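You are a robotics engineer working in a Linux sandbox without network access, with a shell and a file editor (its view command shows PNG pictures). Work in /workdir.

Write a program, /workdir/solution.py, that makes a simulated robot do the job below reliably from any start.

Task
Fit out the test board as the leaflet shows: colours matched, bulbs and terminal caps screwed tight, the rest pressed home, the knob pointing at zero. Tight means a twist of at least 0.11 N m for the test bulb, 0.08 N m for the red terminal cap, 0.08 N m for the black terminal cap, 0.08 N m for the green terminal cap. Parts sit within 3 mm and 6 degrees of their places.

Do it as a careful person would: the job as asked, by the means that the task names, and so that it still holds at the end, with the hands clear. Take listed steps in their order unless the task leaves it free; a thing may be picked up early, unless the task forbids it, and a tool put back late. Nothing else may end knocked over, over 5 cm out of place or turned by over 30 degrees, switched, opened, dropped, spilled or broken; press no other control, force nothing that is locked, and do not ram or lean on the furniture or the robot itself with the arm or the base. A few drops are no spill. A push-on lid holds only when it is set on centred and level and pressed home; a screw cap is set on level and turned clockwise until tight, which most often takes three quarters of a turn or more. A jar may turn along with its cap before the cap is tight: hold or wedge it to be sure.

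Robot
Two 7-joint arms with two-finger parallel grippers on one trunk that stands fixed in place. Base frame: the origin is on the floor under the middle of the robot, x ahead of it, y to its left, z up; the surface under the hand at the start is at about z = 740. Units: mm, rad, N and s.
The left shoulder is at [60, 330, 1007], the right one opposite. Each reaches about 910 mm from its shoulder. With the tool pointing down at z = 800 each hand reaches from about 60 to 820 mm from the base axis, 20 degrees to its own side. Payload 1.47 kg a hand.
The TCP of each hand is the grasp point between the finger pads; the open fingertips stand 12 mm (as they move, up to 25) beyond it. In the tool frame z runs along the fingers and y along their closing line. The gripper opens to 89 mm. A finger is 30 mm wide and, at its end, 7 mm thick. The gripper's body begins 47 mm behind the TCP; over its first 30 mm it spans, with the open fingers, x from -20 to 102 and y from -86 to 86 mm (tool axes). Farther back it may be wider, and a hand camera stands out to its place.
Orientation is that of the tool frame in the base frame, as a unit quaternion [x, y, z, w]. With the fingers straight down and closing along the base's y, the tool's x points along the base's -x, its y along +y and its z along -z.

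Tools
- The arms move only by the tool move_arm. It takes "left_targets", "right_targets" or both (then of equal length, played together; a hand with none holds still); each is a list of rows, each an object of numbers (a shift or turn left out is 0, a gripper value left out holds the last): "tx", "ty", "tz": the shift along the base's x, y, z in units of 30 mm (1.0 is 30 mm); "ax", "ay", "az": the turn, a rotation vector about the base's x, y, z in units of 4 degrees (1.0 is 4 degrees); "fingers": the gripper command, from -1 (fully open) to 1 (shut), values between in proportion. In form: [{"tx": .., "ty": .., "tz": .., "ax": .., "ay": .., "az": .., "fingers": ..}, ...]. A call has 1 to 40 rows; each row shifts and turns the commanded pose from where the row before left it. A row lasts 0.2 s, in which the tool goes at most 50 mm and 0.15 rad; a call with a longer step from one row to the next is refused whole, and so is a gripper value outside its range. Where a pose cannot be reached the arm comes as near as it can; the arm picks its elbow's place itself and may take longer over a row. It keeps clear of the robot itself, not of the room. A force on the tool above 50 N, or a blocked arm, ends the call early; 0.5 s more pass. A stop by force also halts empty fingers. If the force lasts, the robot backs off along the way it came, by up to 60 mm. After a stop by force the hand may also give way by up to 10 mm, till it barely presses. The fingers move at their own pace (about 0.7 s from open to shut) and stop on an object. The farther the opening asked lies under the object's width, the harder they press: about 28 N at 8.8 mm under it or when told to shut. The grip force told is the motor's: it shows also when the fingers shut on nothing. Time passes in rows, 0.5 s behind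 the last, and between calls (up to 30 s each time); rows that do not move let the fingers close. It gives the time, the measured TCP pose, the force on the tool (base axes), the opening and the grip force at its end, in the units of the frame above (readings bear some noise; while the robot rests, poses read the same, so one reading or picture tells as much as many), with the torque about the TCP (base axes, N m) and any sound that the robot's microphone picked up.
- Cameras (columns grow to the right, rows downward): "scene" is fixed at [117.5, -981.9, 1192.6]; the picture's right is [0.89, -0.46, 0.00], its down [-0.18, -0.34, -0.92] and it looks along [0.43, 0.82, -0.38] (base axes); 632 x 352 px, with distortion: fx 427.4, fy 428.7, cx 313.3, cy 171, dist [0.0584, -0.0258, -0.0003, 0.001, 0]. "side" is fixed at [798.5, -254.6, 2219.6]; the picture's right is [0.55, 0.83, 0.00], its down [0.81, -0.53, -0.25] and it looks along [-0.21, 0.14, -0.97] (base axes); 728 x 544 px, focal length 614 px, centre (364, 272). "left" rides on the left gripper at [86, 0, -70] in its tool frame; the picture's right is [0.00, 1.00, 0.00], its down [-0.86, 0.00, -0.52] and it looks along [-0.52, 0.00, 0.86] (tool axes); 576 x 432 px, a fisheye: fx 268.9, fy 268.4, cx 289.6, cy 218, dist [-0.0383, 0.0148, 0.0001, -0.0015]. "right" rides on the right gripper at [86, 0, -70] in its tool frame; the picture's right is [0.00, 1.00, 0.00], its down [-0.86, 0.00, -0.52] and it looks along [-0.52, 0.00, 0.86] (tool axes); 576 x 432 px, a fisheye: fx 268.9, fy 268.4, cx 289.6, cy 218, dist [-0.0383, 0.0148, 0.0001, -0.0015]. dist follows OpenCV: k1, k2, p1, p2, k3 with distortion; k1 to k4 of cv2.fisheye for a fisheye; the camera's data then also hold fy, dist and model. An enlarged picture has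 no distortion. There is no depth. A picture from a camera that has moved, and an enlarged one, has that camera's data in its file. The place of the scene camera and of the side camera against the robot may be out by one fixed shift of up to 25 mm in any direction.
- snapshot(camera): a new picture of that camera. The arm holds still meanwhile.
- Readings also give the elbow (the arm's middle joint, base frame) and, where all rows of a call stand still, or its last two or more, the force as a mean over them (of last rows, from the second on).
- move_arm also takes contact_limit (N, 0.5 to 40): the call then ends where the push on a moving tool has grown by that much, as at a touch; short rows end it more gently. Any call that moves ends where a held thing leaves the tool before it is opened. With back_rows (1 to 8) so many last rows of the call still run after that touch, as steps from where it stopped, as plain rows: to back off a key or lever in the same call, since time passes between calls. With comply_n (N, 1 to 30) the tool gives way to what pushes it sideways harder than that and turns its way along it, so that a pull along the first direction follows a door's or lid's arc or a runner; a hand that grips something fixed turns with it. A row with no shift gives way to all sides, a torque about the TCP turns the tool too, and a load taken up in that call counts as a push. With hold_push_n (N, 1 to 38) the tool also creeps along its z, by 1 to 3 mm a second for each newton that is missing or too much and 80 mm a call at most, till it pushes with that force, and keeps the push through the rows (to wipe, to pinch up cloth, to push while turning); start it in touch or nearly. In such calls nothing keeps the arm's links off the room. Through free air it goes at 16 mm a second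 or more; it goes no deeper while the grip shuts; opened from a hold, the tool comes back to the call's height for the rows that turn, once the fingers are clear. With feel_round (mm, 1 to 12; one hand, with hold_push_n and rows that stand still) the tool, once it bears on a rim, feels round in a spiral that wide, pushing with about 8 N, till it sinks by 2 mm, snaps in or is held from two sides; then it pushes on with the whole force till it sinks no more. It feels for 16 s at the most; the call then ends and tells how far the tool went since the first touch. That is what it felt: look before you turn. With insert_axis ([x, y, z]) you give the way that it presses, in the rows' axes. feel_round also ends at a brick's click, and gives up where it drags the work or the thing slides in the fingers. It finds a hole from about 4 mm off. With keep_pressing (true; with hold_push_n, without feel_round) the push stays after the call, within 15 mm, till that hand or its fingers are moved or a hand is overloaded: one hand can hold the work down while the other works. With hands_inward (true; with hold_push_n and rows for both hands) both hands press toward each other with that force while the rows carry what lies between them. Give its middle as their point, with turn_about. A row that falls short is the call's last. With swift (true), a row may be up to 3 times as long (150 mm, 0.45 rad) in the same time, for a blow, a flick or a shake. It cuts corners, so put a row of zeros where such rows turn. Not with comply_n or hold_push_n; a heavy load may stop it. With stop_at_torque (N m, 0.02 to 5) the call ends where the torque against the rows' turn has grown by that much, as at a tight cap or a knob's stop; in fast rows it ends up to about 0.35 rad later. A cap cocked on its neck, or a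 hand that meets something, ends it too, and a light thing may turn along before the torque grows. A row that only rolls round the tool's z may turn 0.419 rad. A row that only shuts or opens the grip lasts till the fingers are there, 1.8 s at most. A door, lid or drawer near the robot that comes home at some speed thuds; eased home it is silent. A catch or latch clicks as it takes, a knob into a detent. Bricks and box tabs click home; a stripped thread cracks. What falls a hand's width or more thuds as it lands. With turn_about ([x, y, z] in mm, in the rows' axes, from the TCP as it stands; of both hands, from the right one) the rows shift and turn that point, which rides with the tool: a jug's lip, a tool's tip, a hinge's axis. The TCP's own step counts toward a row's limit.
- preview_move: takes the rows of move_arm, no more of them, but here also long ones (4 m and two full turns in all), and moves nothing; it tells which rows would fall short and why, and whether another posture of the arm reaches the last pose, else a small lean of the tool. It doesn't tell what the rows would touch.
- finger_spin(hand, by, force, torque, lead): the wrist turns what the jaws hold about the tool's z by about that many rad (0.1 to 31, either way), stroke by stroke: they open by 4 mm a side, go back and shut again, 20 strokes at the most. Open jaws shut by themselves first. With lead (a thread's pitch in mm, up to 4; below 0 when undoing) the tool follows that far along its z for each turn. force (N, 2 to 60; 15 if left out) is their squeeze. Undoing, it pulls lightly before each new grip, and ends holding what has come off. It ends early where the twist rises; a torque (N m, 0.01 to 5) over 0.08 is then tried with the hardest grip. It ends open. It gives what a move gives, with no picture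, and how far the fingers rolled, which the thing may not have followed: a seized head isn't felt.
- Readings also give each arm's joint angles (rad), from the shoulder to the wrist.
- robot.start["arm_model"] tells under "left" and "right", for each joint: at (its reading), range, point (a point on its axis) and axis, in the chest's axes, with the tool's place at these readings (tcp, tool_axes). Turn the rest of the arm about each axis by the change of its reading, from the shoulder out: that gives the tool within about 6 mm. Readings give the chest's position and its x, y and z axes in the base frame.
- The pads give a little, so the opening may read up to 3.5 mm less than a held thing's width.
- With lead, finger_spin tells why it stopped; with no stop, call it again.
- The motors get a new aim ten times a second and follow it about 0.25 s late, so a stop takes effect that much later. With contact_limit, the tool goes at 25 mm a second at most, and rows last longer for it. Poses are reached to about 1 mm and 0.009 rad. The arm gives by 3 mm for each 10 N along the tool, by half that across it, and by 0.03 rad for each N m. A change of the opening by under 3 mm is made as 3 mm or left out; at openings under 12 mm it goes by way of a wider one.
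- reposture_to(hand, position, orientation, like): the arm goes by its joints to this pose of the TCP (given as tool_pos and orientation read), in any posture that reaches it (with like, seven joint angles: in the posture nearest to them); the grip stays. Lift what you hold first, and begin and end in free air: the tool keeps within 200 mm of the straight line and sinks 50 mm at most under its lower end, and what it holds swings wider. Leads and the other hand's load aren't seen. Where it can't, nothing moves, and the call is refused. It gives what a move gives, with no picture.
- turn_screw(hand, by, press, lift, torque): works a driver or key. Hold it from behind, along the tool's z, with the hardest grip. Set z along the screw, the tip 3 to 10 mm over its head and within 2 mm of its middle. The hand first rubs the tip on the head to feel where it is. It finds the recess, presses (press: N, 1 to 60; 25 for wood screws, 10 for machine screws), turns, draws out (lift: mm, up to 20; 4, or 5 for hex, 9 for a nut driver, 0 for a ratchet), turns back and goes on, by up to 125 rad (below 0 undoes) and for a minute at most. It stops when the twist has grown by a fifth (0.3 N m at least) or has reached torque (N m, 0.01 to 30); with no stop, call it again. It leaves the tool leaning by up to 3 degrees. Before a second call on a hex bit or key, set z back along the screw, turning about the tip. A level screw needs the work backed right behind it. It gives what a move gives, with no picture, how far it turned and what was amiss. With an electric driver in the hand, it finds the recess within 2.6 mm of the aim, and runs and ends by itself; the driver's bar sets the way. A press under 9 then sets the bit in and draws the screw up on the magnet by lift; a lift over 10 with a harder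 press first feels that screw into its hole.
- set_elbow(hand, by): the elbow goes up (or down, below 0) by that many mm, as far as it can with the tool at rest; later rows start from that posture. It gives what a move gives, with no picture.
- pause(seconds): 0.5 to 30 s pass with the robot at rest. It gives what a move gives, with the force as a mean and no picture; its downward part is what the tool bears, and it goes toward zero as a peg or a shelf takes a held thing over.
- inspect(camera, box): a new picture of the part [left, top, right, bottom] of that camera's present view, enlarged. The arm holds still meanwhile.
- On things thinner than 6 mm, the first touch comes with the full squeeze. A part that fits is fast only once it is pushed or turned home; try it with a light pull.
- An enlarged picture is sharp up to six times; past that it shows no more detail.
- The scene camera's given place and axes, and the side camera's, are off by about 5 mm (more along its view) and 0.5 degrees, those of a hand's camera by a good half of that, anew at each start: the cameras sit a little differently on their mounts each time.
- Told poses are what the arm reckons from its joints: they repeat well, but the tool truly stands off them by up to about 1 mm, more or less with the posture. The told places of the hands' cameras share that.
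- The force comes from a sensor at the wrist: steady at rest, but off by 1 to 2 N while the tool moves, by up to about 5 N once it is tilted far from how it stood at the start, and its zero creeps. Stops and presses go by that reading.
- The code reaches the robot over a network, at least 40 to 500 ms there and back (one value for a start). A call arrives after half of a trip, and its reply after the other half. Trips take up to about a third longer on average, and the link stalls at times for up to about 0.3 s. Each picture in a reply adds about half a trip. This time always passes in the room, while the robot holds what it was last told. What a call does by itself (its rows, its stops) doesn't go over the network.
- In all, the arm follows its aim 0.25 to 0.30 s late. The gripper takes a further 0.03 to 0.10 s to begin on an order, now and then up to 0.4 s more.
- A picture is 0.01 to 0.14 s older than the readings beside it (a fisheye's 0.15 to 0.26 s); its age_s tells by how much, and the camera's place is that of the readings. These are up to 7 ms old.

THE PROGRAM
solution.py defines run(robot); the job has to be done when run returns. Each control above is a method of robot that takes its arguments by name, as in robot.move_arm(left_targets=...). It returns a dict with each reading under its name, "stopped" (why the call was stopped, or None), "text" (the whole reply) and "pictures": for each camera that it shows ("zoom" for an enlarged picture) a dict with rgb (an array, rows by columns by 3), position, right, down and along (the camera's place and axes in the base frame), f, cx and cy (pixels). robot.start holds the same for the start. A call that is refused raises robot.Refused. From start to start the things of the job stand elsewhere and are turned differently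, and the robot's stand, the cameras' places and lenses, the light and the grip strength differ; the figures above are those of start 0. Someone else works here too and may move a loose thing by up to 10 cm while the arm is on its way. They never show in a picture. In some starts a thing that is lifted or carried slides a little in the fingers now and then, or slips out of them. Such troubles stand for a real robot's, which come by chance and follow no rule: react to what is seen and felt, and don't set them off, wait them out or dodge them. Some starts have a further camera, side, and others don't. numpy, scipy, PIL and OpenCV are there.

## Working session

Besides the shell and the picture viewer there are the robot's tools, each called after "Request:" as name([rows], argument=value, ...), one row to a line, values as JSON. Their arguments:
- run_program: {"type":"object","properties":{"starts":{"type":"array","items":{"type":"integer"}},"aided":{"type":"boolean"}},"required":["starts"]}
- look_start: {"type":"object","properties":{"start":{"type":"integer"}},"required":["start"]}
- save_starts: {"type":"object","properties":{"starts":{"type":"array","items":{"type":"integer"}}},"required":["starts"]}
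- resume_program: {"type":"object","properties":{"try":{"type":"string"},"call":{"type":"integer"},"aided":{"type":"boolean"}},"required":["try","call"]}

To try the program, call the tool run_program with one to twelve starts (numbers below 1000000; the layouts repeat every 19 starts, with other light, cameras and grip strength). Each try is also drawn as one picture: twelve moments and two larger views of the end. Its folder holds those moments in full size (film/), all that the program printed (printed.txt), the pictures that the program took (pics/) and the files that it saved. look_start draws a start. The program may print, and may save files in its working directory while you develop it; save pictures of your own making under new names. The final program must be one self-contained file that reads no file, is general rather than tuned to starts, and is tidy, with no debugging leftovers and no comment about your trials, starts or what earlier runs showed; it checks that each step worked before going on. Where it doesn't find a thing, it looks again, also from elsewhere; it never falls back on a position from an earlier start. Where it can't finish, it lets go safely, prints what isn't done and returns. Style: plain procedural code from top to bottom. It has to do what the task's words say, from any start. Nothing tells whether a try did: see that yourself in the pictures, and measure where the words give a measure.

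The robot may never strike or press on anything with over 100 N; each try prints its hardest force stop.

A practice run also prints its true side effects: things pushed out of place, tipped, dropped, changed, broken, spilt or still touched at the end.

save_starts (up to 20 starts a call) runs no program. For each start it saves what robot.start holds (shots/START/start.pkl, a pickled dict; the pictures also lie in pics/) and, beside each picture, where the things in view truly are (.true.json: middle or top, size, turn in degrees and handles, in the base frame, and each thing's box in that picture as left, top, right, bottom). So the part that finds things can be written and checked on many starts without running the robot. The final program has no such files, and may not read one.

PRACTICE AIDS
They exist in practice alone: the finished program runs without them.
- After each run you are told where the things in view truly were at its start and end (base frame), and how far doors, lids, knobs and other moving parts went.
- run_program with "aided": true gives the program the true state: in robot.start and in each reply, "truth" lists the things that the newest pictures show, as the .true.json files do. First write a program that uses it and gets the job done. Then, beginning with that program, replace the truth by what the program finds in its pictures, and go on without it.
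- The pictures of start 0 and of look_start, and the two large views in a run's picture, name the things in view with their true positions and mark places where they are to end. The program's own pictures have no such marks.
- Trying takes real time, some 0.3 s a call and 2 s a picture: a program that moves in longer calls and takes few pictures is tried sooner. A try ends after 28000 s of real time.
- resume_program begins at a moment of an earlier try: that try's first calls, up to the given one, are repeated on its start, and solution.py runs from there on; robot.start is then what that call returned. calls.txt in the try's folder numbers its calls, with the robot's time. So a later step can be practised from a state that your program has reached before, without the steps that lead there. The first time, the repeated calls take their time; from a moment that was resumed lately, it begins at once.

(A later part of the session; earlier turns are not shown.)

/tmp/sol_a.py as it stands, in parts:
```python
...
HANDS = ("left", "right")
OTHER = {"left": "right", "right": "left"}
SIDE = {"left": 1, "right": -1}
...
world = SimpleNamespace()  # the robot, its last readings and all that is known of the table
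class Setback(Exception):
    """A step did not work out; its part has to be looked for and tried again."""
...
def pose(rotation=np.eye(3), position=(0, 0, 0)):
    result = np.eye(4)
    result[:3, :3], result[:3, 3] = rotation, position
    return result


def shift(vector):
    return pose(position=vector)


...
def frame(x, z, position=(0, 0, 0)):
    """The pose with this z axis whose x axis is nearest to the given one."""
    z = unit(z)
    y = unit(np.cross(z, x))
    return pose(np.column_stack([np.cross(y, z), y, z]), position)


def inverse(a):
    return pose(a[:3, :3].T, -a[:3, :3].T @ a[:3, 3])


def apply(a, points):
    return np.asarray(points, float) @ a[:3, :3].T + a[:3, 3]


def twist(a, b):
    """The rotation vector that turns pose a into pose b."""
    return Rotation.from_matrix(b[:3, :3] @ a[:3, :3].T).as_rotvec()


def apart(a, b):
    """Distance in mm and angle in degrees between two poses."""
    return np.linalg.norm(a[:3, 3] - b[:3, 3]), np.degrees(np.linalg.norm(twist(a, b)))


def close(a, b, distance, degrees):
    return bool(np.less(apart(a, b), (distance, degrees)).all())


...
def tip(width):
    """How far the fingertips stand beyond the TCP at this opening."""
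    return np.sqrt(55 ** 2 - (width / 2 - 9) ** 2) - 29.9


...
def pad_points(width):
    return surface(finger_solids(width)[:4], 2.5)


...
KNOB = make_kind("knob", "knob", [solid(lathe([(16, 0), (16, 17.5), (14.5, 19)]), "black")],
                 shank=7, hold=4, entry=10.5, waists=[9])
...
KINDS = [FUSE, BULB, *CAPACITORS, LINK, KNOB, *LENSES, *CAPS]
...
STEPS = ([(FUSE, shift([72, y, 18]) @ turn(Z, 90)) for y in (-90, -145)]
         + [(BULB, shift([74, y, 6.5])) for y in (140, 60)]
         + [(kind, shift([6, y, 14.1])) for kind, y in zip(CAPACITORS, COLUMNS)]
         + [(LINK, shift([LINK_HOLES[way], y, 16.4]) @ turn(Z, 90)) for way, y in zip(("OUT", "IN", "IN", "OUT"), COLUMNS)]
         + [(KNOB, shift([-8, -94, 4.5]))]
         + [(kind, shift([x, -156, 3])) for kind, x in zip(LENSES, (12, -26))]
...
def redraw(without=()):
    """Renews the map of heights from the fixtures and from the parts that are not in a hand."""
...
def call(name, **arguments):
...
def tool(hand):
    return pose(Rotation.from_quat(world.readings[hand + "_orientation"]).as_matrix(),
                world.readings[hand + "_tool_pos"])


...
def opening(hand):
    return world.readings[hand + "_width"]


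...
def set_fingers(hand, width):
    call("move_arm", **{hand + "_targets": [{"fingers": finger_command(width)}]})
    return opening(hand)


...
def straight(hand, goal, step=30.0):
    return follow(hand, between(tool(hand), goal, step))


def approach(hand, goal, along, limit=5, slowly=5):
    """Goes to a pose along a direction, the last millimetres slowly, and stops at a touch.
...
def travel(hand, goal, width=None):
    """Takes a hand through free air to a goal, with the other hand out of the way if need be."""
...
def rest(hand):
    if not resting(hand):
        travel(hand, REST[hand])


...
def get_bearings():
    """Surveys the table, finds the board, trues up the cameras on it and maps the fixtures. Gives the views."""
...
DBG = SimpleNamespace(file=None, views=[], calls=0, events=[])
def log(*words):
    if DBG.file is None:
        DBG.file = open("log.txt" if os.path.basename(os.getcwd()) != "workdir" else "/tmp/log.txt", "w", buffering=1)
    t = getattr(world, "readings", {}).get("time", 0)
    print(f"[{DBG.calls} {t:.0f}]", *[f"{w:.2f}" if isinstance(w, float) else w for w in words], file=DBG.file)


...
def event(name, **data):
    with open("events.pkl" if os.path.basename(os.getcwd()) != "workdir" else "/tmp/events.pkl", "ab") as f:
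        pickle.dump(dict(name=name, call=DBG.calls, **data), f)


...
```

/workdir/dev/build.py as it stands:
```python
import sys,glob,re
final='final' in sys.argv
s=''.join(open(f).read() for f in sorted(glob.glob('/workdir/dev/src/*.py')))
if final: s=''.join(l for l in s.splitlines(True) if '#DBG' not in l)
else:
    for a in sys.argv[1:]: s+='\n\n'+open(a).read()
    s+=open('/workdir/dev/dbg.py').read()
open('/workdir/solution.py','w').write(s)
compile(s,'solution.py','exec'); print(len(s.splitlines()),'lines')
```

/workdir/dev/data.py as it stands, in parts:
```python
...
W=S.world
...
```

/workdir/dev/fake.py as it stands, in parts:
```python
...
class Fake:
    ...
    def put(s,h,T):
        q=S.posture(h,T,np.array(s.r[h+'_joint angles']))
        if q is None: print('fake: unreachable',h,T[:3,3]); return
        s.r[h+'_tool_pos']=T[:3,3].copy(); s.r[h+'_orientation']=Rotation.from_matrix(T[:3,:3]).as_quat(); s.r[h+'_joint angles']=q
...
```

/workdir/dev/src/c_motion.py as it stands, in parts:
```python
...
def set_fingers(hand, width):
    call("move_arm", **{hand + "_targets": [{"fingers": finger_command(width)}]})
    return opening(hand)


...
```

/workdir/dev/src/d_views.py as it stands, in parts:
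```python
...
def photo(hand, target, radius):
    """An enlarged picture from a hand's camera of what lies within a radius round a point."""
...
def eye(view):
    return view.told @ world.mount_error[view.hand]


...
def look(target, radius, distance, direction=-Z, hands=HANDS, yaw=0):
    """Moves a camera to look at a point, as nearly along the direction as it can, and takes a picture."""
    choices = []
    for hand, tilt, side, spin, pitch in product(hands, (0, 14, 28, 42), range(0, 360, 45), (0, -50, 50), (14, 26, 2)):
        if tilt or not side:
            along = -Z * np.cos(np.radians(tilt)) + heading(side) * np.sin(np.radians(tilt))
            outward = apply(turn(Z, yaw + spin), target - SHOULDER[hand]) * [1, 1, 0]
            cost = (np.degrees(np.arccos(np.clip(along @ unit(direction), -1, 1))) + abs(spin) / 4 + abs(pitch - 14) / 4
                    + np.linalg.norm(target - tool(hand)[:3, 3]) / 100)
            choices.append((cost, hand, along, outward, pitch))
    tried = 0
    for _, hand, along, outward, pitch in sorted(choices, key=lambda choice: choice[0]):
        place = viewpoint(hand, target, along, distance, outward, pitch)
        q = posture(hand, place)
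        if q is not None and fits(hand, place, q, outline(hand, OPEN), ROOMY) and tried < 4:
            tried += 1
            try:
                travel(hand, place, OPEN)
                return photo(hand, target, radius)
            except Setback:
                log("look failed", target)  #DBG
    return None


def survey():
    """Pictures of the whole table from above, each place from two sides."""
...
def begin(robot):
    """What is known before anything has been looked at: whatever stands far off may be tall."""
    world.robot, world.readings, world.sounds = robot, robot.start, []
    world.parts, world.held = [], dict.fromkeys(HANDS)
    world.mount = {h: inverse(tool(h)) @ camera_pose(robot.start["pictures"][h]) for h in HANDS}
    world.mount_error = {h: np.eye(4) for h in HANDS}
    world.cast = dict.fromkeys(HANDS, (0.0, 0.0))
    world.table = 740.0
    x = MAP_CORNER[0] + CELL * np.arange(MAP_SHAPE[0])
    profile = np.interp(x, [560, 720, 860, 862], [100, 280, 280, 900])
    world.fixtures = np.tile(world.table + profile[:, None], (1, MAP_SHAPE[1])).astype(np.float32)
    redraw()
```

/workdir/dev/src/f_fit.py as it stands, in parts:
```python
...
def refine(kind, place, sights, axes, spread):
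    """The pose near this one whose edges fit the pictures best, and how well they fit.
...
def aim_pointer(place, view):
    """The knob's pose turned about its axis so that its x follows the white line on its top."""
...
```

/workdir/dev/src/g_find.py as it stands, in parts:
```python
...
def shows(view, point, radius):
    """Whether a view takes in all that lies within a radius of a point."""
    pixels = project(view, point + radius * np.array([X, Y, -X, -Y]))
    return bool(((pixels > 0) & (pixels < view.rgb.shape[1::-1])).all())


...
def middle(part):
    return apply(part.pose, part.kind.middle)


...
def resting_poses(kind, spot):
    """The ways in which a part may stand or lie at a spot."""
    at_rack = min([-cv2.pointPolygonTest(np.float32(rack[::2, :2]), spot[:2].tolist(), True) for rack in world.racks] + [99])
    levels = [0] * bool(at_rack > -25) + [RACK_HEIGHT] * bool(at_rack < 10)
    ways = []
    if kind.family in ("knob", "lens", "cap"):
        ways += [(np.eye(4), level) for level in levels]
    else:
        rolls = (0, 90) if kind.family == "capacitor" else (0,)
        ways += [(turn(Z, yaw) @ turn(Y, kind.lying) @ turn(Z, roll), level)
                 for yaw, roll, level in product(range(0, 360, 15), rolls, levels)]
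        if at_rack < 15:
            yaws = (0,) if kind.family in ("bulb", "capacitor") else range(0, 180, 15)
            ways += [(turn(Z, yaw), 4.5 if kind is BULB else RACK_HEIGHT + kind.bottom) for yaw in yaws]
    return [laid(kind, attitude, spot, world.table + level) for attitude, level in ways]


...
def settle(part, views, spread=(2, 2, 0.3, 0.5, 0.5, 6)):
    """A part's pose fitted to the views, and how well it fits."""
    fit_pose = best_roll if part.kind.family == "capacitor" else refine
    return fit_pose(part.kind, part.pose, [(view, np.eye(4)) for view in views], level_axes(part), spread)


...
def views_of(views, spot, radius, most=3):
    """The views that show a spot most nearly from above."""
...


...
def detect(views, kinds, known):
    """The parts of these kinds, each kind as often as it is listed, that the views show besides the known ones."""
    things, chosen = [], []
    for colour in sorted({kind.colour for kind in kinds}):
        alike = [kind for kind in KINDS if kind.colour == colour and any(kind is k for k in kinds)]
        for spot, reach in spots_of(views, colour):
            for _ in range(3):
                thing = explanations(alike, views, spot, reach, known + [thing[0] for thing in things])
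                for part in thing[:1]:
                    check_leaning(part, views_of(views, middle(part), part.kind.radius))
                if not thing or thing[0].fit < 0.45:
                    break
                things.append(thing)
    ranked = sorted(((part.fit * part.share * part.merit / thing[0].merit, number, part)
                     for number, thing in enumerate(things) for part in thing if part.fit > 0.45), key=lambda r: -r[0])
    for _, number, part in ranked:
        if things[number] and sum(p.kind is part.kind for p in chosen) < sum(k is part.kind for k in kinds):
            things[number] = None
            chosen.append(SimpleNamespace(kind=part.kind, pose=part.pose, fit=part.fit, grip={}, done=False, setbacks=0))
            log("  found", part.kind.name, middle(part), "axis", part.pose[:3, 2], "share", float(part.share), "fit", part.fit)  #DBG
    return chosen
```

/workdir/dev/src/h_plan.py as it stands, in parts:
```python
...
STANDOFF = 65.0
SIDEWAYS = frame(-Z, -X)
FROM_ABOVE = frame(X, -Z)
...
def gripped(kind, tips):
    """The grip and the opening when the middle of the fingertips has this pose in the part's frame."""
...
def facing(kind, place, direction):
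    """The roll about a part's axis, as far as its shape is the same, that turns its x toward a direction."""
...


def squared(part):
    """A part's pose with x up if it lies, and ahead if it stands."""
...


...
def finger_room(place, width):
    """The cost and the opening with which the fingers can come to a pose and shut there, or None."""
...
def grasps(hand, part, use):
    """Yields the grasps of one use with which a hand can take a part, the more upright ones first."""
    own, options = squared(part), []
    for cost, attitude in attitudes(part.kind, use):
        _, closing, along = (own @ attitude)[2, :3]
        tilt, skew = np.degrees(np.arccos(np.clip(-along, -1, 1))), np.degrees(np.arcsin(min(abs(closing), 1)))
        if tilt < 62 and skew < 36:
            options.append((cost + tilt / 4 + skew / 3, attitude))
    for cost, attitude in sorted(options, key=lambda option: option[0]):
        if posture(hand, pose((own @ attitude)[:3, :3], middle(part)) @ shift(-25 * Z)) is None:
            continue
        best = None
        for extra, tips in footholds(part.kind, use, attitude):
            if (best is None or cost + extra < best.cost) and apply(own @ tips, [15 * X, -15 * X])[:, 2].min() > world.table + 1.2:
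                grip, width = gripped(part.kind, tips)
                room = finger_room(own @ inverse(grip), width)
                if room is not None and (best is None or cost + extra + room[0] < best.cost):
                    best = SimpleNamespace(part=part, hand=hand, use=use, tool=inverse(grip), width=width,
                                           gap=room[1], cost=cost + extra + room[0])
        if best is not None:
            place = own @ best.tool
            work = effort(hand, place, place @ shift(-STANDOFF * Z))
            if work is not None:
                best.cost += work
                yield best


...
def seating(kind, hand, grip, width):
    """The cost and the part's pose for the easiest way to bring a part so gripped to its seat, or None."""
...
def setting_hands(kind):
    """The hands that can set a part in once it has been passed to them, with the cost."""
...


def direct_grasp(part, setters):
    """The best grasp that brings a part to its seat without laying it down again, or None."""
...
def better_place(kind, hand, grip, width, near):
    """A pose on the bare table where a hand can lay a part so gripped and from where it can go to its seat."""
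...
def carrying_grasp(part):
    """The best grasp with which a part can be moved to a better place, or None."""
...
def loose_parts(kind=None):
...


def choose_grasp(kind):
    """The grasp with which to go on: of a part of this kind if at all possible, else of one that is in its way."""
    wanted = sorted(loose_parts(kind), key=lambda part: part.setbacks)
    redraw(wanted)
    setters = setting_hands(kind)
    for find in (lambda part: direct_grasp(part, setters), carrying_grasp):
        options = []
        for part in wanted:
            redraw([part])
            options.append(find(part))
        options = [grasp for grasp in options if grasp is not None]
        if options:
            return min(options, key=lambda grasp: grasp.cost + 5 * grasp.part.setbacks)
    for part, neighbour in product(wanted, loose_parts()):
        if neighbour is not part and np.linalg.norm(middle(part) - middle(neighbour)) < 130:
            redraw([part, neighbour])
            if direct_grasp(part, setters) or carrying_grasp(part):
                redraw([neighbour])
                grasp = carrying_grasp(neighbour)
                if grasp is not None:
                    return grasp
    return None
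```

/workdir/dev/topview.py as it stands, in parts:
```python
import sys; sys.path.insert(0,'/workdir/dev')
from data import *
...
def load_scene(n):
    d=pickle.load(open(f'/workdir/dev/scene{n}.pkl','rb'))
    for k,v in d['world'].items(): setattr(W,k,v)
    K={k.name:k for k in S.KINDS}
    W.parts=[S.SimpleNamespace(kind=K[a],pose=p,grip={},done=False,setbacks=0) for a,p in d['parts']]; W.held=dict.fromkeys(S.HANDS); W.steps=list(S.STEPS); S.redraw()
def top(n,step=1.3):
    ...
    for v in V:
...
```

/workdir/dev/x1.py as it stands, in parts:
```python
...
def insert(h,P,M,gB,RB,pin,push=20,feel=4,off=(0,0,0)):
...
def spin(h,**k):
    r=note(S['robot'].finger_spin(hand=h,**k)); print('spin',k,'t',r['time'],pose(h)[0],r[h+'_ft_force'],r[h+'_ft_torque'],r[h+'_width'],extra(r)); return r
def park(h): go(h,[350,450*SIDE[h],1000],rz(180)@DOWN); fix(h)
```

```bash
cd /workdir && export OMP_NUM_THREADS=1 && cat > dev/src/i_work.py <<'E'


# ---------------------------------------------------------------- keeping track of the parts

def missing_kinds():
    return [kind for kind in KINDS for _ in range(sum(k is kind for k, _ in world.steps) - len(loose_parts(kind)))]


def forget(part):
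    world.parts = [other for other in world.parts if other is not part]
    world.held = {hand: None if held is part else held for hand, held in world.held.items()}
    redraw()


def lose(part, spot, why):
    """Gives up what is known of a part; the surroundings of the spot will be looked at next."""
    forget(part)
    world.to_look_at.append(np.r_[spot[:2], world.table])
    raise Setback("the " + part.kind.name + " " + why)


def take_stock(views):
    """Brings the list of loose parts up to date with new views."""
    views = [view for view in views if view is not None]
    for part in loose_parts():
        showing = views_of([view for view in views if shows(view, middle(part), part.kind.radius)], middle(part), 0)
        if len(showing) > 1:
            place, fit = settle(part, showing)
            log("  stock", part.kind.name, middle(part), part.fit, fit, apart(place, part.pose))  #DBG
            if fit < 0.7 * min(part.fit, 1):
                forget(part)
    world.parts += detect(views, missing_kinds(), world.parts)
    redraw()


def look_round(spot):
    take_stock([look(spot, 190, 330, lean - Z) for lean in (0.25 * Y, -0.25 * Y, -0.25 * X)])


# ---------------------------------------------------------------- picking up and laying down

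def withdraw(hand, vector):
    """Moves a hand straight out of a tight spot. After a push the arm may need to be told twice."""
    goal = shift(vector) @ tool(hand)
    if straight(hand, goal, 15) is None and not close(tool(hand), goal, 4, 5):
        straight(hand, goal, 15)


def shuts_on(hand, width):
    return -4.5 < set_fingers(hand, 0) - width < 2.5


def take(hand, part, own, grip_pose, use):
    """Notes that a hand, meant to be at grip_pose, has shut on a part whose pose was own; the pads centre it."""
    off = apply(inverse(tool(hand)), grip_pose[:3, 3]) * [1, 0, 1]
    part.grip[hand] = shift(off) @ inverse(grip_pose) @ own
    part.pose, part.use, part.width = None, use, opening(hand)
    world.held[hand] = part
    redraw()


def check_held(hand):
    part = world.held[hand]
    if opening(hand) < min(part.width - 6, 5):
        lose(part, tool(hand)[:3, 3], "slipped out of the fingers")


def check_grip(hand, cameras):
    """Measures how a part sits in a hand, with the cameras of these hands."""
    part = world.held[hand]
    kind, grip, width = part.kind, part.grip[hand], round(part.width)
    views = [photo(camera, apply(tool(hand) @ grip, kind.middle), kind.radius + 12) for camera in cameras]
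    check_held(hand)
    points = apply(grip, kind.points)
    pinched = points[(np.abs(points[:, 0]) < 15) & (points[:, 2] < tip(width))]
    axes = shift(pinched.mean(0) * [1, 0, 1] if len(pinched) else tip(width) * Z)
    sights = [(view, tool(hand)) for view in views]
    pins_show = kind.family == "capacitor" and (len(cameras) > 1 or abs(grip[2, 2]) < 0.7)
    fit_pose = best_roll if pins_show else refine
    measured, fit = fit_pose(kind, grip, sights, axes, (2, 0.5, 2, 0.7, 3, 0.7))
    if fit < 0.8:
        wider = fit_pose(kind, grip, sights, axes, (5, 0.5, 5, 1, 12, 1))
        measured, fit = wider if wider[1] > fit + 0.08 else (measured, fit)
    if kind is KNOB:
        measured = inverse(tool(hand)) @ aim_pointer(tool(hand) @ measured, views[0])
    log("  grip", kind.name, hand, cameras, "fit", fit, "moved", apply(measured, kind.middle) - apply(grip, kind.middle), "turned", np.degrees(twist(grip, measured)))  #DBG
    event("grip", kind=kind.name, views=[v.number for v in views], before=tool(hand) @ grip, pose=tool(hand) @ measured, fit=fit)  #DBG
    if fit > 0.45:
        part.grip[hand] = measured


def recognise(part, view):
    """Checks in a close view that a part lies where it was, and corrects its pose."""
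    place, fit = settle(part, [view])
    log("  hover", part.kind.name, "fit", part.fit, fit, "moved", apply(place, part.kind.middle) - middle(part), np.degrees(twist(part.pose, place)))  #DBG
    event("hover", kind=part.kind.name, views=[view.number], before=part.pose, pose=place, fit=fit)  #DBG
    if fit < 0.55:
        lose(part, middle(part), "is not where it was")
    part.pose = aim_pointer(place, view) if part.kind is KNOB else place


def pick_up(grasp):
    part, hand, planned = grasp.part, grasp.hand, squared(grasp.part)
    log("PICK", part.kind.name, hand, grasp.use, middle(part), "cost", float(grasp.cost), "z", (planned @ grasp.tool)[:3, 2], "w", float(grasp.width), float(grasp.gap))  #DBG
    redraw()
    travel(hand, planned @ grasp.tool @ shift(-STANDOFF * Z), grasp.gap)
    recognise(part, photo(hand, middle(part), part.kind.radius + 20))
    place = part.pose @ facing(part.kind, part.pose, planned[:3, 0]) @ grasp.tool
    redraw([part])
    room = finger_room(place, grasp.width)
    if room is None:
        raise Setback("there is no room for the fingers beside the " + part.kind.name)
    if abs(room[1] - opening(hand)) > 2:
        set_fingers(hand, room[1])
    if approach(hand, place, place[:3, 2]) > 2.5 or not shuts_on(hand, grasp.width):
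        world.failed_grasps.append(place)
        set_fingers(hand, room[1])
        withdraw(hand, -STANDOFF * place[:3, 2])
        lose(part, middle(part), "could not be gripped")
    take(hand, part, part.pose, place, grasp.use)
    withdraw(hand, 60 * Z)
    check_held(hand)


def let_go(hand, gap, own):
    """Opens a hand; its part then has the given pose."""
    world.held[hand].pose, world.held[hand] = own, None
    set_fingers(hand, gap)
    redraw()


def put_down(hand):
    """Lays a hand's part on the bare table, where it is easy to take again."""
    part = world.held[hand]
    check_grip(hand, [hand])
    own = better_place(part.kind, hand, part.grip[hand], part.width, tool(hand)[:3, 3])
    if own is None:
        raise Setback("there is no place to lay the " + part.kind.name)
    log("PUT", part.kind.name, hand, own[:3, 3], "z", (own @ inverse(part.grip[hand]))[:3, 2])  #DBG
    travel(hand, shift(45 * Z) @ own @ inverse(part.grip[hand]))
    check_grip(hand, [hand])
    place = own @ inverse(part.grip[hand])
    short = approach(hand, shift(-2 * Z) @ place, -Z, limit=4, slowly=7)
    check_held(hand)
    if short > 10:
        withdraw(hand, 50 * Z)
        raise Setback("something is in the way of the " + part.kind.name)
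    let_go(hand, part.width + 16, own)
    withdraw(hand, 25 * Z - 45 * place[:3, 2])


# ---------------------------------------------------------------- from hand to hand

MEETING = np.array([430.0, 0, 915])


def presented(giver):
    """A held part's pose in its hand, rolled so that its x points where the hand that holds it sideways is."""
    part = world.held[giver]
    return part.grip[giver] @ facing(part.kind, part.grip[giver], -Z if part.use == "side" else X)


def receiving(giver):
    """The tool pose and opening with which the other hand takes a part, clear of the giver's fingers."""
    part, own = world.held[giver], presented(giver)
    pads = apply(inverse(own), pad_points(round(part.width)))
    taken = pads[np.abs(pads[:, 0]) < 18, 2]
    if part.use == "side":
        tips = shift(taken.max(initial=part.kind.hold - 2.5) * Z + 2.5 * Z) @ FROM_ABOVE
    else:
        tips = shift(taken.min(initial=part.kind.shank + 2.5) * Z - 17.5 * Z) @ SIDEWAYS @ shift(4.4 * Z)
    grip, width = gripped(part.kind, tips)
    return tool(giver) @ own @ inverse(grip), width


def present(giver):
    """Brings both hands together, at right angles, and measures the grip with both cameras."""
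    side = SIDE[giver if world.held[giver].use == "side" else OTHER[giver]]
    travel(giver, frame([0, side, 1], [0, -side, 1], MEETING) @ inverse(presented(giver)))
    check_held(giver)
    place, width = receiving(giver)
    travel(OTHER[giver], place @ shift(-80 * Z), width + 18)
    check_grip(giver, [giver, OTHER[giver]])
    world.held[giver].shown = True


def hand_over(giver):
    """Passes a part from a hand that holds it sideways to one that takes it from the top, or back."""
    part, taker = world.held[giver], OTHER[giver]
    log("PASS", part.kind.name, giver, part.use)  #DBG
    present(giver)
    place, width = receiving(giver)
    own, given_width = tool(giver) @ part.grip[giver], part.width
    if approach(taker, place, place[:3, 2]) > 2.5 or not shuts_on(taker, width):
        set_fingers(taker, width + 18)
        withdraw(taker, -80 * place[:3, 2])
        raise Setback("the " + part.kind.name + " could not be passed on")
    take(taker, part, own, place, "axial" if part.use == "side" else "side")
    let_go(giver, given_width + 20, None)
    withdraw(giver, -70 * tool(giver)[:3, 2])
    check_grip(taker, [taker, giver])


# ---------------------------------------------------------------- setting parts in

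PITCH = {"bulb": 3.6, "cap": 1.0}
TWIST = {"bulb": 0.15, "cap": 0.12}


def height_over(hand, seat):
    return (tool(hand) @ world.held[hand].grip[hand] - seat)[2, 3]


def feel_in(hand, force):
    call("move_arm", **{hand + "_targets": [{}] * 3}, hold_push_n=force, feel_round=4, insert_axis=[0, 0, -1])


def give_up_seat(hand):
    part = world.held[hand]
    withdraw(hand, 45 * Z)
    part.shown = False
    raise Setback("the " + part.kind.name + " did not go in")


def press_home(hand, kind, seat):
    """Presses on a part's top with the shut fingertips. Gives how far it then stands above its place."""
    on_top = frame(tool(hand)[:3, 0], -Z, seat[:3, 3] + (kind.top + tip(0)) * Z)
    straight(hand, shift((kind.entry + 8) * Z) @ on_top, 15)
    set_fingers(hand, 0)
    proud = approach(hand, shift(-3 * Z) @ on_top, -Z, limit=5, slowly=kind.entry + 5) - 3
    log("  touch at", float(proud), world.sounds)  #DBG
    for force in (20, 37):
        call("move_arm", **{hand + "_targets": [{}] * 3}, hold_push_n=force)
        proud = (tool(hand) - on_top)[2, 3]
        log("  pressed", force, float(proud), world.sounds)  #DBG
        if world.sounds[-1:] == ["snap"] and proud < 1.5:
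            break
    withdraw(hand, 40 * Z)
    return proud


def push_in(hand, seat, gap):
    part = world.held[hand]
    approach(hand, shift((part.kind.entry + 2) * Z) @ seat @ inverse(part.grip[hand]), -Z)
    world.sounds = []
    feel_in(hand, 15)
    log("  felt", (tool(hand) @ part.grip[hand] - seat)[:3, 3], world.sounds)  #DBG
    if "snap" not in world.sounds:
        check_grip(hand, [hand])
        if height_over(hand, seat) > part.kind.entry - 2.5:
            give_up_seat(hand)
    let_go(hand, gap, seat)
    if abs(press_home(hand, part.kind, seat)) > 2.5:
        lose(part, seat[:3, 3], "is not home")


def screw_in(hand, seat, gap):
    part = world.held[hand]
    kind = part.kind
    approach(hand, shift((kind.entry - 3) * Z) @ seat @ inverse(part.grip[hand]), -Z, slowly=15)
    log("  set on", (tool(hand) @ part.grip[hand] - seat)[:3, 3])  #DBG
    if height_over(hand, seat) > kind.entry + 3.5:
        feel_in(hand, 8)
        log("  felt", (tool(hand) @ part.grip[hand] - seat)[:3, 3])  #DBG
        if height_over(hand, seat) > kind.entry + 3.5:
            give_up_seat(hand)
    check_held(hand)
    on_axis = frame(tool(hand)[:3, 0], -Z, [*(tool(hand) @ part.grip[hand])[:2, 3], tool(hand)[2, 3]])
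    if not close(tool(hand), on_axis, 1.2, 2):
        set_fingers(hand, gap)
        straight(hand, on_axis, 3)
    part.pose, world.held[hand], start = seat, None, tool(hand)[2, 3]
    for _ in range(3):
        reply = call("finger_spin", hand=hand, by=22, force=15, torque=TWIST[kind.family], lead=PITCH[kind.family])
        if "rose to the torque" in reply["text"]:
            break
    log("  screwed down", float(start - tool(hand)[2, 3]), reply["stopped"])  #DBG
    withdraw(hand, (kind.top - kind.hold + 25) * Z)
    if "rose to the torque" not in reply["text"]:
        lose(part, seat[:3, 3], "did not get tight")


def set_in(hand):
    """Brings a part held from the top to its seat and makes it fast there."""
    part = world.held[hand]
    way = seating(part.kind, hand, part.grip[hand], part.width)
    if way is None:
        part.setbacks += 2
        raise Setback("the " + part.kind.name + " cannot be set in as it is held")
    seat = way[1]
    log("SET", part.kind.name, hand, seat[:3, 3], "cost", float(way[0]))  #DBG
    travel(hand, shift(45 * Z) @ seat @ inverse(part.grip[hand]))
    check_grip(hand, [hand])
    room = finger_room(seat @ inverse(part.grip[hand]), part.width)
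    (screw_in if part.kind.family in PITCH else push_in)(hand, seat, part.width + 8 if room is None else room[1])
    part.done = True
    redraw()
    set_fingers(hand, 60)  #DBG
    view = photo(hand, middle(part), part.kind.radius + 15)  #DBG
    place, fit = refine(part.kind, seat, [(view, np.eye(4))], seat, (0.5, 0.5, 3, 1, 1, 2))  #DBG
    place = aim_pointer(place, view) if part.kind is KNOB else place  #DBG
    log("  seated", part.kind.name, fit, (place - seat)[:3, 3], np.degrees(twist(seat, place)))  #DBG
    event("seated", kind=part.kind.name, views=[view.number], before=seat, pose=place, fit=fit)  #DBG


# ---------------------------------------------------------------- the job

def advance(kind):
    """Takes the next step toward having a part of this kind in its seat. Gives whether it is there."""
    hand = next((hand for hand in HANDS if world.held[hand] is not None), None)
    if hand is not None:
        part = world.held[hand]
        check_held(hand)
        unwanted = part.kind is not kind or part.use == "carry" or part.setbacks > 2
        if unwanted and (part.use != "axial" or part.kind.small):
            put_down(hand)
            part.setbacks = 0
        elif unwanted or part.use == "side":
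            hand_over(hand)
        elif not part.shown and (part.kind.family == "capacitor" or part.setbacks > 1):
            present(hand)
        else:
            set_in(hand)
            return True
    elif world.to_look_at:
        look_round(world.to_look_at.pop())
    elif not loose_parts(kind):
        take_stock(survey())
        if not loose_parts(kind):
            raise Setback("no " + kind.name + " was found")
    else:
        grasp = choose_grasp(kind)
        if grasp is None:
            part = loose_parts(kind)[0]
            lose(part, middle(part), "cannot be reached")
        grasp.part.shown = False
        pick_up(grasp)
    return False


def fit_part(kind):
    """Works at one step of the leaflet until it is done or has gone wrong too often."""
    setbacks = 0
    for _ in range(60):
        try:
            if advance(kind):
                return True
        except Setback as setback:
            print("Setback:", setback)
            log("SETBACK", setback)  #DBG
            setbacks += 1
            for part in world.held.values():
                if part is not None:
                    part.setbacks += 1
            if setbacks > 8:
                break
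    return False


def run(robot):
    begin(robot)
    take_stock(get_bearings())
    not_done = []
    while world.steps:
        if not fit_part(world.steps[0][0]):
            not_done.append(world.steps[0][0].name)
        world.steps.pop(0)
    for hand in HANDS:
        rest(hand)
    print("Not done: " + ", ".join(not_done) if not_done else "The board is fitted out.")
E
python3 - <<'E'
s=open('dev/src/d_views.py').read()
s=s.replace("    world.parts, world.held = [], dict.fromkeys(HANDS)\n","    world.steps, world.parts, world.held = list(STEPS), [], dict.fromkeys(HANDS)\n    world.to_look_at, world.failed_grasps = [], []\n")
open('dev/src/d_views.py','w').write(s)
s=open('dev/src/g_find.py').read()
s=s.replace("""            things[number] = None
""","""            things[number] = None
            if part.kind is KNOB:
                part.pose = aim_pointer(part.pose, views_of(views, middle(part), KNOB.radius)[0])
""")
open('dev/src/g_find.py','w').write(s)
s=open('dev/src/h_plan.py').read()
s=s.replace("""                room = finger_room(own @ inverse(grip), width)
                if room is not None and (best""","""                tried = any(close(own @ inverse(grip), failed, 5, 8) for failed in world.failed_grasps)
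                room = None if tried else finger_room(own @ inverse(grip), width)
                if room is not None and (best""")
a=s.index('def choose_grasp')
s=s[:a]+'''def best_grasp(part, setters):
    """The best grasp of a part: one that leads straight to its seat, unless moving it first is much easier."""
    direct = direct_grasp(part, setters)
    carrying = carrying_grasp(part) if direct is None or direct.cost > 20 else None
    if carrying is not None:
        carrying.cost += 18
    return min(filter(None, (direct, carrying)), key=lambda grasp: grasp.cost, default=None)


def choose_grasp(kind):
    """The grasp with which to go on: of a part of this kind if at all possible, else of one that is in its way."""
    wanted, options = loose_parts(kind), []
    redraw(wanted)
    setters = setting_hands(kind)
    for part in wanted:
        redraw([part])
        options.append(best_grasp(part, setters))
    if any(options):
        return min(filter(None, options), key=lambda grasp: grasp.cost)
    for part, neighbour in product(wanted, loose_parts()):
        if neighbour is not part and np.linalg.norm(middle(part) - middle(neighbour)) < 130:
            redraw([part, neighbour])
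            if best_grasp(part, setters):
                redraw([neighbour])
                grasp = carrying_grasp(neighbour)
                if grasp is not None:
                    return grasp
    return None
'''
open('dev/src/h_plan.py','w').write(s)
s=open('dev/topview.py').read()
s=s.replace("W.steps=list(S.STEPS);","W.steps=list(S.STEPS); W.failed_grasps=[]; W.to_look_at=[];")
open('dev/topview.py','w').write(s)
E
python3 dev/build.py
```

```text
1856 lines
```

```bash
cd /workdir && export OMP_NUM_THREADS=1 && cat > dev/dry.py <<'E'
"""dry run of the whole job on saved scenes with a kinematic robot and perfect perception"""
import sys; sys.path.insert(0,'/workdir/dev')
from topview import *
from fake import Fake
import time
class F(Fake):
    verbose=False
    def move_arm(s,**k):
        r=super().move_arm(**k); r['text']=''
        if 'feel_round' in k:
            h=[h for h in S.HANDS if h+'_targets' in k][0]; s.put(h,S.shift(-(W.held[h].kind.entry+2)*S.Z)@s.pose(h)); r['text']='heard: snap'
        elif 'hold_push_n' in k: r['text']=''
        return r
    def finger_spin(s,hand,**k): s.r=dict(s.r,text='rose to the torque'); s.n+=1; return s.r
def shuts_on(h,w): W.robot.r[h+'_width']=w; W.readings=W.robot.r; return True
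S.shuts_on=shuts_on
S.refine=S.best_roll=lambda kind,place,*a:(place,1.0)
S.aim_pointer=lambda p,v:p
S.press_home=lambda h,k,seat:(S.withdraw(h,45*S.Z),0)[1]
S.event=lambda *a,**k:None
for n in map(int,sys.argv[1:]):
    S.DBG.file=open(f'/tmp/dry{n}.txt','w',buffering=1)
    robot=F(n); S.begin(robot); load_scene(n); t=time.time(); truth_parts=list(W.parts)
    def stock(v):
        for p in truth_parts:
            if not any(p is q for q in W.parts) and p.pose is not None: W.parts.append(p)
        S.redraw()
    S.take_stock=stock
    for p in W.parts: p.fit=1.0
    bad=[]
    while W.steps:
        if not S.fit_part(W.steps[0][0]): bad.append(W.steps[0][0].name)
        W.steps.pop(0)
    for h in S.HANDS: S.rest(h)
    print(n,'calls',robot.n,'time',round(robot.r['time']),'cpu',round(time.time()-t),bad,flush=True)
E
timeout 500 python3 dev/dry.py 0 2>&1 | tail -30
```

```text
0 calls 299 time 761 cpu 19 []
```

```bash
cd /workdir && export OMP_NUM_THREADS=1 && (timeout 560 python3 dev/dry.py 1 2 3 4 5 6 7 8 9 > /tmp/p1.txt 2>&1 & timeout 560 python3 dev/dry.py 10 11 12 13 14 15 16 17 18 > /tmp/p2.txt 2>&1; wait); cat /tmp/p1.txt /tmp/p2.txt
```

```text
fake: unreachable left [699.24  35.03 910.88]
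fake: unreachable left [699.24  35.03 910.88]
1 calls 342 time 880 cpu 25 []
2 calls 327 time 844 cpu 45 []
3 calls 284 time 730 cpu 17 []
4 calls 336 time 875 cpu 26 []
5 calls 306 time 797 cpu 24 []
6 calls 290 time 753 cpu 42 []
7 calls 317 time 820 cpu 23 []
8 calls 317 time 826 cpu 23 []
fake: unreachable left [699.06  35.44 911.1 ]
fake: unreachable left [699.06  35.44 911.1 ]
Setback: the link cannot be reached
Setback: the link cannot be reached
Setback: the link cannot be reached
Setback: the link cannot be reached
Setback: the link cannot be reached
Setback: the link cannot be reached
Setback: the link cannot be reached
Setback: the link cannot be reached
Setback: the link cannot be reached
9 calls 326 time 825 cpu 24 ['link']
Setback: there is no clear way for the right hand
Setback: there is no clear way for the right hand
Setback: there is no clear way for the right hand
Setback: there is no clear way for the right hand
Setback: there is no clear way for the right hand
Setback: there is no clear way for the right hand
Setback: there is no clear way for the right hand
Setback: there is no clear way for the right hand
Setback: there is no clear way for the right hand
Setback: there is no clear way for the right hand
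Setback: there is no clear way for the right hand
Setback: there is no clear way for the right hand
Setback: there is no clear way for the right hand
Setback: there is no clear way for the right hand
Setback: there is no clear way for the right hand
Setback: there is no clear way for the right hand
Setback: there is no clear way for the right hand
Setback: there is no clear way for the right hand
Setback: there is no clear way for the right hand
Setback: there is no clear way for the right hand
Setback: there is no clear way for the right hand
Setback: there is no clear way for the right hand
Setback: there is no clear way for the right hand
Setback: there is no clear way for the right hand
Setback: there is no clear way for the right hand
Setback: there is no clear way for the right hand
Setback: there is no clear way for the right hand
Setback: there is no clear way for the right hand
Setback: there is no clear way for the right hand
Setback: there is no clear way for the right hand
10 calls 257 time 658 cpu 62 ['red capacitor', 'link', 'link']
11 calls 335 time 871 cpu 46 []
Setback: there is no clear way for the left hand
Setback: there is no clear way for the left hand
Setback: there is no clear way for the left hand
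Setback: there is no clear way for the left hand
Setback: there is no clear way for the left hand
Setback: there is no clear way for the left hand
Setback: there is no clear way for the left hand
Setback: there is no clear way for the left hand
Setback: there is no clear way for the left hand
Setback: there is no clear way for the left hand
Setback: there is no clear way for the left hand
Setback: there is no clear way for the left hand
Setback: there is no clear way for the left hand
Setback: there is no clear way for the left hand
Setback: there is no clear way for the left hand
Setback: there is no clear way for the left hand
Setback: there is no clear way for the left hand
Setback: there is no clear way for the left hand
Traceback (most recent call last):
  File "/workdir/dev/dry.py", line 32, in <module>
    if not S.fit_part(W.steps[0][0]): bad.append(W.steps[0][0].name)
           ~~~~~~~~~~^^^^^^^^^^^^^^^
  File "/workdir/solution.py", line 1787, in fit_part
    if advance(kind):
       ~~~~~~~^^^^^^
  File "/workdir/solution.py", line 1757, in advance
    put_down(hand)
    ~~~~~~~~^^^^^^
  File "/workdir/solution.py", line 1577, in put_down
    own = better_place(part.kind, hand, part.grip[hand], part.width, tool(hand)[:3, 3])
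  File "/workdir/solution.py", line 1382, in better_place
    setters, best = setting_hands(kind), None
                    ~~~~~~~~~~~~~^^^^^^
  File "/workdir/solution.py", line 1348, in setting_hands
    ways = {hand: seating(kind, hand, grip, width) for hand in HANDS}
                  ~~~~~~~^^^^^^^^^^^^^^^^^^^^^^^^^
  File "/workdir/solution.py", line 1337, in seating
    seat = next_seat(kind) @ turn(Z, roll)
           ~~~~~~~~~^^^^^^
  File "/workdir/solution.py", line 1330, in next_seat
    return world.board @ next(seat for step_kind, seat in world.steps if step_kind is kind)
                         ~~~~^^^^^^^^^^^^^^^^^^^^^^^^^^^^^^^^^^^^^^^^^^^^^^^^^^^^^^^^^^^^^^
StopIteration
```

```bash
cd /workdir && grep -n -m1 -B6 SETBACK /tmp/dry10.txt | cut -c1-200; grep -n -m1 -B6 SETBACK /tmp/dry12.txt | cut -c1-200
```

```text
27-[32 66] swing right [430.   -14.95 918.25] dq [-0.27  0.4   0.05 -0.26 -0.1  -1.09 -0.57]
28-[33 70] swing left [430.    82.46 997.46] dq [ 1.08  0.1  -0.17  0.11  0.9  -0.26 -1.8 ]
29-[36 73]   grip fuse right ['right', 'left'] fit 1.00 moved [0. 0. 0.] turned [0. 0. 0.]
30-[37 78]    > move_arm left {'contact_limit': 5} [430.    25.89 940.89] F [0.0, 0.0, 0.0] w 60.00 
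31-[41 82]   grip fuse left ['left', 'right'] fit 1.00 moved [0. 0. 0.] turned [0. 0. 0.]
32-[41 82] SET fuse left [ 497.33 -200.08  790.11] cost 0.64
33:[41 82] SETBACK there is no clear way for the right hand
243-[1122 599]   hover link fit 1.00 1.00 moved [0. 0. 0.] [0. 0. 0.]
244-[1123 603]    > move_arm left {'contact_limit': 5} [866.51 311.58 766.48] F [0.0, 0.0, 0.0] w 49.00 
245-[1125 606]   grip link left ['left'] fit 1.00 moved [0. 0. 0.] turned [0. 0. 0.]
246-[1125 606] PUT link left [401.   178.   745.64] z [ 0.87  0.   -0.5 ]
247-[1125 606] swing right [ 439.75 -202.49  938.18] dq [-0.44 -0.92 -0.03  1.06 -0.01 -0.13  0.62]
248-[1126 609] swing right [ 363.09 -542.22 1007.  ] dq [-0.97 -0.16  0.04 -0.05  0.01  0.22  0.15]
249:[1127 613] SETBACK there is no clear way for the left hand
```

Request:
run_program(starts=[0,3,5])

```text
start 0: the program ran to its end; ended at 2896 s after 1291 calls; force stops 1, the hardest at 50 N; side effects: tb lens green is still touched; picture: runs/014_start0/film.png
truly, at the start (base frame, mm): test bulb middle [682.0, 314.0, 759.0], turned 134.0 degrees; test bulb middle [727.0, 92.0, 759.0], turned 22.0 degrees; fuse carrier middle [353.0, -230.0, 752.0], turned 28.0 degrees; fuse carrier middle [809.0, -402.0, 752.0], turned -63.0 degrees; black capacitor middle [352.0, 219.0, 752.0], turned 66.0 degrees; shorting link middle [377.0, -90.0, 746.0], turned 131.0 degrees; yellow capacitor middle [750.0, 236.0, 753.0], turned -98.0 degrees; shorting link middle [383.0, 406.0, 746.0], turned 158.0 degrees; blue capacitor middle [312.0, 41.0, 755.0], turned 123.0 degrees; shorting link middle [584.0, 431.0, 746.0], turned 65.0 degrees; red capacitor middle [533.0, 172.0, 756.0], turned 55.0 degrees;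 shorting link middle [512.0, 399.0, 746.0], turned 169.0 degrees; regulator knob middle [403.0, -356.0, 749.0], turned -16.0 degrees; orange lens middle [678.0, -295.0, 748.0], turned -98.0 degrees; green lens middle [505.0, -600.0, 748.0], turned -159.0 degrees; red terminal cap middle [533.0, -312.0, 749.0], turned 167.0 degrees
truly, at the end (base frame, mm): test bulb middle [599.0, 85.0, 816.0], turned 61.0 degrees; test bulb middle [599.0, 5.0, 816.0], turned 83.0 degrees; fuse carrier middle [598.0, -145.0, 796.0], turned 90.0 degrees; fuse carrier middle [598.0, -200.0, 796.0], turned 90.0 degrees; black capacitor middle [531.0, 93.0, 805.0], turned 90.0 degrees; shorting link middle [465.0, 11.0, 778.0], turned -68.0 degrees; yellow capacitor middle [530.0, 37.0, 807.0], turned 90.0 degrees; shorting link middle [466.0, 37.0, 793.0], turned 90.0 degrees; blue capacitor middle [532.0, -19.0, 808.0], turned -90.0 degrees; shorting link middle [447.0, 93.0, 793.0], turned 90.0 degrees; red capacitor middle [560.0, -112.0, 788.0], turned -94.0 degrees; shorting link middle [467.0, -19.0, 793.0], turned 91.0 degrees; regulator knob middle [517.0, -149.0, 786.0], turned -86.0 degrees; orange lens middle [537.0, -211.0, 783.0], turned -98.0 degrees; green lens middle [497.0, -209.0, 827.0], turned -137.0 degrees; red terminal cap middle [533.0, -312.0, 749.0], turned 167.0 degrees
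Setback: something is in the way of the red capacitor
Setback: something is in the way of the red capacitor
Setback: the red capacitor did not go in
Setback: the red capacitor is not home
Setback: no red capacitor was found
Setback: no red capacitor was found
Setback: no red capacitor was found
Setback: no red capacitor was found
Setback: no red capacitor was found
Setback: the link is not home
Setback: no link was found
Setback: no link was found
Setback: no link was found
Setback: no link was found
Setback: no link was found
Setback: no link was found
Setback: no link was found
Setback: no link was found
Setback: no link was found
Setback: the green lens did not go in
Setback: the green lens cannot be set in as it is held
Setback: there is no place to lay the green lens
Setback: there is no place to lay the green lens
Setback: there is no place to lay the green lens
Setback: there is no place to lay the green lens
Setback: there is no place to lay the green lens
Setback: there is no place to lay the green lens
Setback: there is no place to lay the green lens
st = setting_hands(kind), None
                    ~~~~~~~~~~~~~^^^^^^
  File "solution.py", line 1348, in setting_hands
    ways = {hand: seating(kind, hand, grip, width) for hand in HANDS}
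                  ~~~~~~~^^^^^^^^^^^^^^^^^^^^^^^^^
  File "solution.py", line 1337, in seating
    seat = next_seat(kind) @ turn(Z, roll)
           ~~~~~~~~~^^^^^^
  File "solution.py", line 1330, in next_seat
    return world.board @ next(seat for step_kind, seat in world.steps if step_kind is kind)
                         ~~~~^^^^^^^^^^^^^^^^^^^^^^^^^^^^^^^^^^^^^^^^^^^^^^^^^^^^^^^^^^^^^^
StopIteration

cpu 103

start 3: the program ran to its end; ended at 2146 s after 1088 calls; force stops 0; side effects: tb lens green is still touched; picture: runs/014_start3/film.png
truly, at the start (base frame, mm): test bulb middle [729.0, 316.0, 759.0], turned -168.0 degrees; test bulb middle [610.0, 185.0, 782.0], turned -90.0 degrees; fuse carrier middle [427.0, -464.0, 752.0], turned 122.0 degrees; fuse carrier middle [593.0, -575.0, 752.0], turned -87.0 degrees; black capacitor middle [461.0, 410.0, 752.0], turned 97.0 degrees; shorting link middle [746.0, 179.0, 746.0], turned 119.0 degrees; yellow capacitor middle [327.0, 50.0, 753.0], turned 143.0 degrees; shorting link middle [579.0, 339.0, 746.0], turned 112.0 degrees; blue capacitor middle [463.0, 107.0, 755.0], turned -89.0 degrees; shorting link middle [371.0, 385.0, 746.0], turned -159.0 degrees; red capacitor middle [321.0, 257.0, 756.0], turned 27.0 degrees; shorting link middle [334.0, 146.0, 746.0], turned -152.0 degrees; regulator knob middle [504.0, -447.0, 749.0], turned -100.0 degrees; orange lens middle [380.0, -372.0, 748.0], turned -155.0 degrees; green lens middle [376.0, -334.0, 748.0], turned 146.0 degrees; red terminal cap middle [347.0, -285.0, 749.0], turned 33.0 degrees
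truly, at the end (base frame, mm): test bulb middle [599.0, -45.0, 816.0], turned 42.0 degrees; test bulb middle [599.0, 35.0, 816.0], turned -84.0 degrees; fuse carrier middle [598.0, -195.0, 796.0], turned 90.0 degrees; fuse carrier middle [583.0, -318.0, 758.0], turned -94.0 degrees; black capacitor middle [532.0, 44.0, 805.0], turned 90.0 degrees; shorting link middle [467.0, -69.0, 793.0], turned 90.0 degrees; yellow capacitor middle [531.0, -11.0, 807.0], turned 90.0 degrees; shorting link middle [447.0, 43.0, 793.0], turned 90.0 degrees; blue capacitor middle [531.0, -69.0, 808.0], turned 90.0 degrees; shorting link middle [448.0, -125.0, 793.0], turned 90.0 degrees; red capacitor middle [531.0, -126.0, 811.0], turned -90.0 degrees; shorting link middle [467.0, -13.0, 793.0], turned 89.0 degrees; regulator knob middle [517.0, -199.0, 786.0], turned -88.0 degrees; orange lens middle [537.0, -261.0, 783.0], turned 152.0 degrees; green lens middle [500.0, -261.0, 829.0], turned 149.0 degrees; red terminal cap middle [347.0, -285.0, 749.0], turned 33.0 degrees
Setback: the fuse is not home
Setback: the fuse is not where it was
Setback: the fuse is not where it was
Setback: the fuse is not where it was
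Setback: the fuse is not where it was
Setback: the fuse is not where it was
Setback: the fuse is not where it was
Setback: the fuse is not where it was
Setback: the fuse is not where it was
Setback: the yellow capacitor did not go in
Setback: the yellow capacitor did not go in
Setback: the yellow capacitor did not go in
Setback: the green lens did not go in
Setback: the green lens cannot be set in as it is held
Setback: there is no place to lay the green lens
Setback: there is no place to lay the green lens
Setback: there is no place to lay the green lens
Setback: there is no place to lay the green lens
Setback: there is no place to lay the green lens
Setback: there is no place to lay the green lens
Setback: there is no place to lay the green lens
st = setting_hands(kind), None
                    ~~~~~~~~~~~~~^^^^^^
  File "solution.py", line 1348, in setting_hands
    ways = {hand: seating(kind, hand, grip, width) for hand in HANDS}
                  ~~~~~~~^^^^^^^^^^^^^^^^^^^^^^^^^
  File "solution.py", line 1337, in seating
    seat = next_seat(kind) @ turn(Z, roll)
           ~~~~~~~~~^^^^^^
  File "solution.py", line 1330, in next_seat
    return world.board @ next(seat for step_kind, seat in world.steps if step_kind is kind)
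                         ~~~~^^^^^^^^^^^^^^^^^^^^^^^^^^^^^^^^^^^^^^^^^^^^^^^^^^^^^^^^^^^^^^
StopIteration

cpu 160

start 5: the program ran to its end; ended at 3650 s after 2300 calls; force stops 1, the hardest at 50 N; side effects: tb lens orange is still touched; picture: runs/014_start5/film.png
truly, at the start (base frame, mm): test bulb middle [701.0, 327.0, 759.0], turned 106.0 degrees; test bulb middle [612.0, 217.0, 759.0], turned 49.0 degrees; fuse carrier middle [585.0, -514.0, 752.0], turned 58.0 degrees; fuse carrier middle [344.0, -332.0, 752.0], turned 151.0 degrees; black capacitor middle [740.0, 197.0, 752.0], turned -163.0 degrees; shorting link middle [360.0, 101.0, 746.0], turned 61.0 degrees; yellow capacitor middle [683.0, 418.0, 753.0], turned -89.0 degrees; shorting link middle [416.0, 216.0, 746.0], turned -34.0 degrees; blue capacitor middle [363.0, 13.0, 755.0], turned 95.0 degrees; shorting link middle [392.0, 478.0, 746.0], turned -146.0 degrees; red capacitor middle [526.0, 497.0, 756.0], turned 111.0 degrees; shorting link middle [342.0, 388.0, 746.0], turned 121.0 degrees; regulator knob middle [484.0, -317.0, 749.0], turned 73.0 degrees; orange lens middle [360.0, -89.0, 748.0], turned -173.0 degrees; green lens middle [573.0, -239.0, 748.0], turned -157.0 degrees; red terminal cap middle [347.0, -252.0, 749.0], turned 175.0 degrees
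truly, at the end (base frame, mm): test bulb middle [599.0, 135.0, 816.0], turned 98.0 degrees; test bulb middle [599.0, 55.0, 816.0], turned 73.0 degrees; fuse carrier middle [595.0, -127.0, 789.0], turned -90.0 degrees; fuse carrier middle [598.0, -95.0, 796.0], turned 90.0 degrees; black capacitor middle [531.0, 144.0, 809.0], turned 90.0 degrees; shorting link middle [450.0, 117.0, 778.0], turned -137.0 degrees; yellow capacitor middle [531.0, 89.0, 815.0], turned 110.0 degrees; shorting link middle [466.0, 87.0, 793.0], turned 90.0 degrees; blue capacitor middle [531.0, 30.0, 808.0], turned 90.0 degrees; shorting link middle [447.0, 143.0, 793.0], turned 89.0 degrees; red capacitor middle [531.0, -27.0, 811.0], turned 90.0 degrees; shorting link middle [466.0, 31.0, 793.0], turned 90.0 degrees; regulator knob middle [517.0, -99.0, 786.0], turned -90.0 degrees; orange lens middle [537.0, -160.0, 829.0], turned -168.0 degrees; green lens middle [573.0, -239.0, 748.0], turned -157.0 degrees; red terminal cap middle [347.0, -252.0, 749.0], turned 175.0 degrees
Setback: the fuse is not home
Setback: no fuse was found
Setback: no fuse was found
Setback: no fuse was found
Setback: no fuse was found
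Setback: no fuse was found
Setback: no fuse was found
Setback: no fuse was found
Setback: no fuse was found
Setback: the bulb is not where it was
Setback: the black capacitor is not home
Setback: no black capacitor was found
Setback: no black capacitor was found
Setback: no black capacitor was found
Setback: no black capacitor was found
Setback: no black capacitor was found
Setback: no black capacitor was found
Setback: no black capacitor was found
Setback: no black capacitor was found
Setback: the yellow capacitor is not home
Setback: no yellow capacitor was found
Setback: no yellow capacitor was found
Setback: no yellow capacitor was found
Setback: no yellow capacitor was found
Setback: no yellow capacitor was found
Setback: no yellow capacitor was found
Setback: no yellow capacitor was found
Setback: no yellow capacitor was found
Setback: the link is not home
Setback: there is no room for the fingers beside the link
Setback: no link was found
Setback: no link was found
Setback: no link was found
Setback: no link was found
Setback: no link was found
Setback: no link was found
Setback: no link was found
Setback: no link was found
Setback: no link was found
Setback: the orange lens did not go in
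Setback: the orange lens cannot be set in as it is held
Setback: there is no place to lay the orange lens
Setback: there is no place to lay the orange lens
Setback: there is no place to lay the orange lens
Setback: there is no place to lay the orange lens
Setback: there is no place to lay the orange lens
Setback: there is no place to lay the orange lens
Setback: there is no place to lay the orange lens
st = setting_hands(kind), None
                    ~~~~~~~~~~~~~^^^^^^
  File "solution.py", line 1348, in setting_hands
    ways = {hand: seating(kind, hand, grip, width) for hand in HANDS}
                  ~~~~~~~^^^^^^^^^^^^^^^^^^^^^^^^^
  File "solution.py", line 1337, in seating
    seat = next_seat(kind) @ turn(Z, roll)
           ~~~~~~~~~^^^^^^
  File "solution.py", line 1330, in next_seat
    return world.board @ next(seat for step_kind, seat in world.steps if step_kind is kind)
                         ~~~~^^^^^^^^^^^^^^^^^^^^^^^^^^^^^^^^^^^^^^^^^^^^^^^^^^^^^^^^^^^^^^
StopIteration

cpu 219
```

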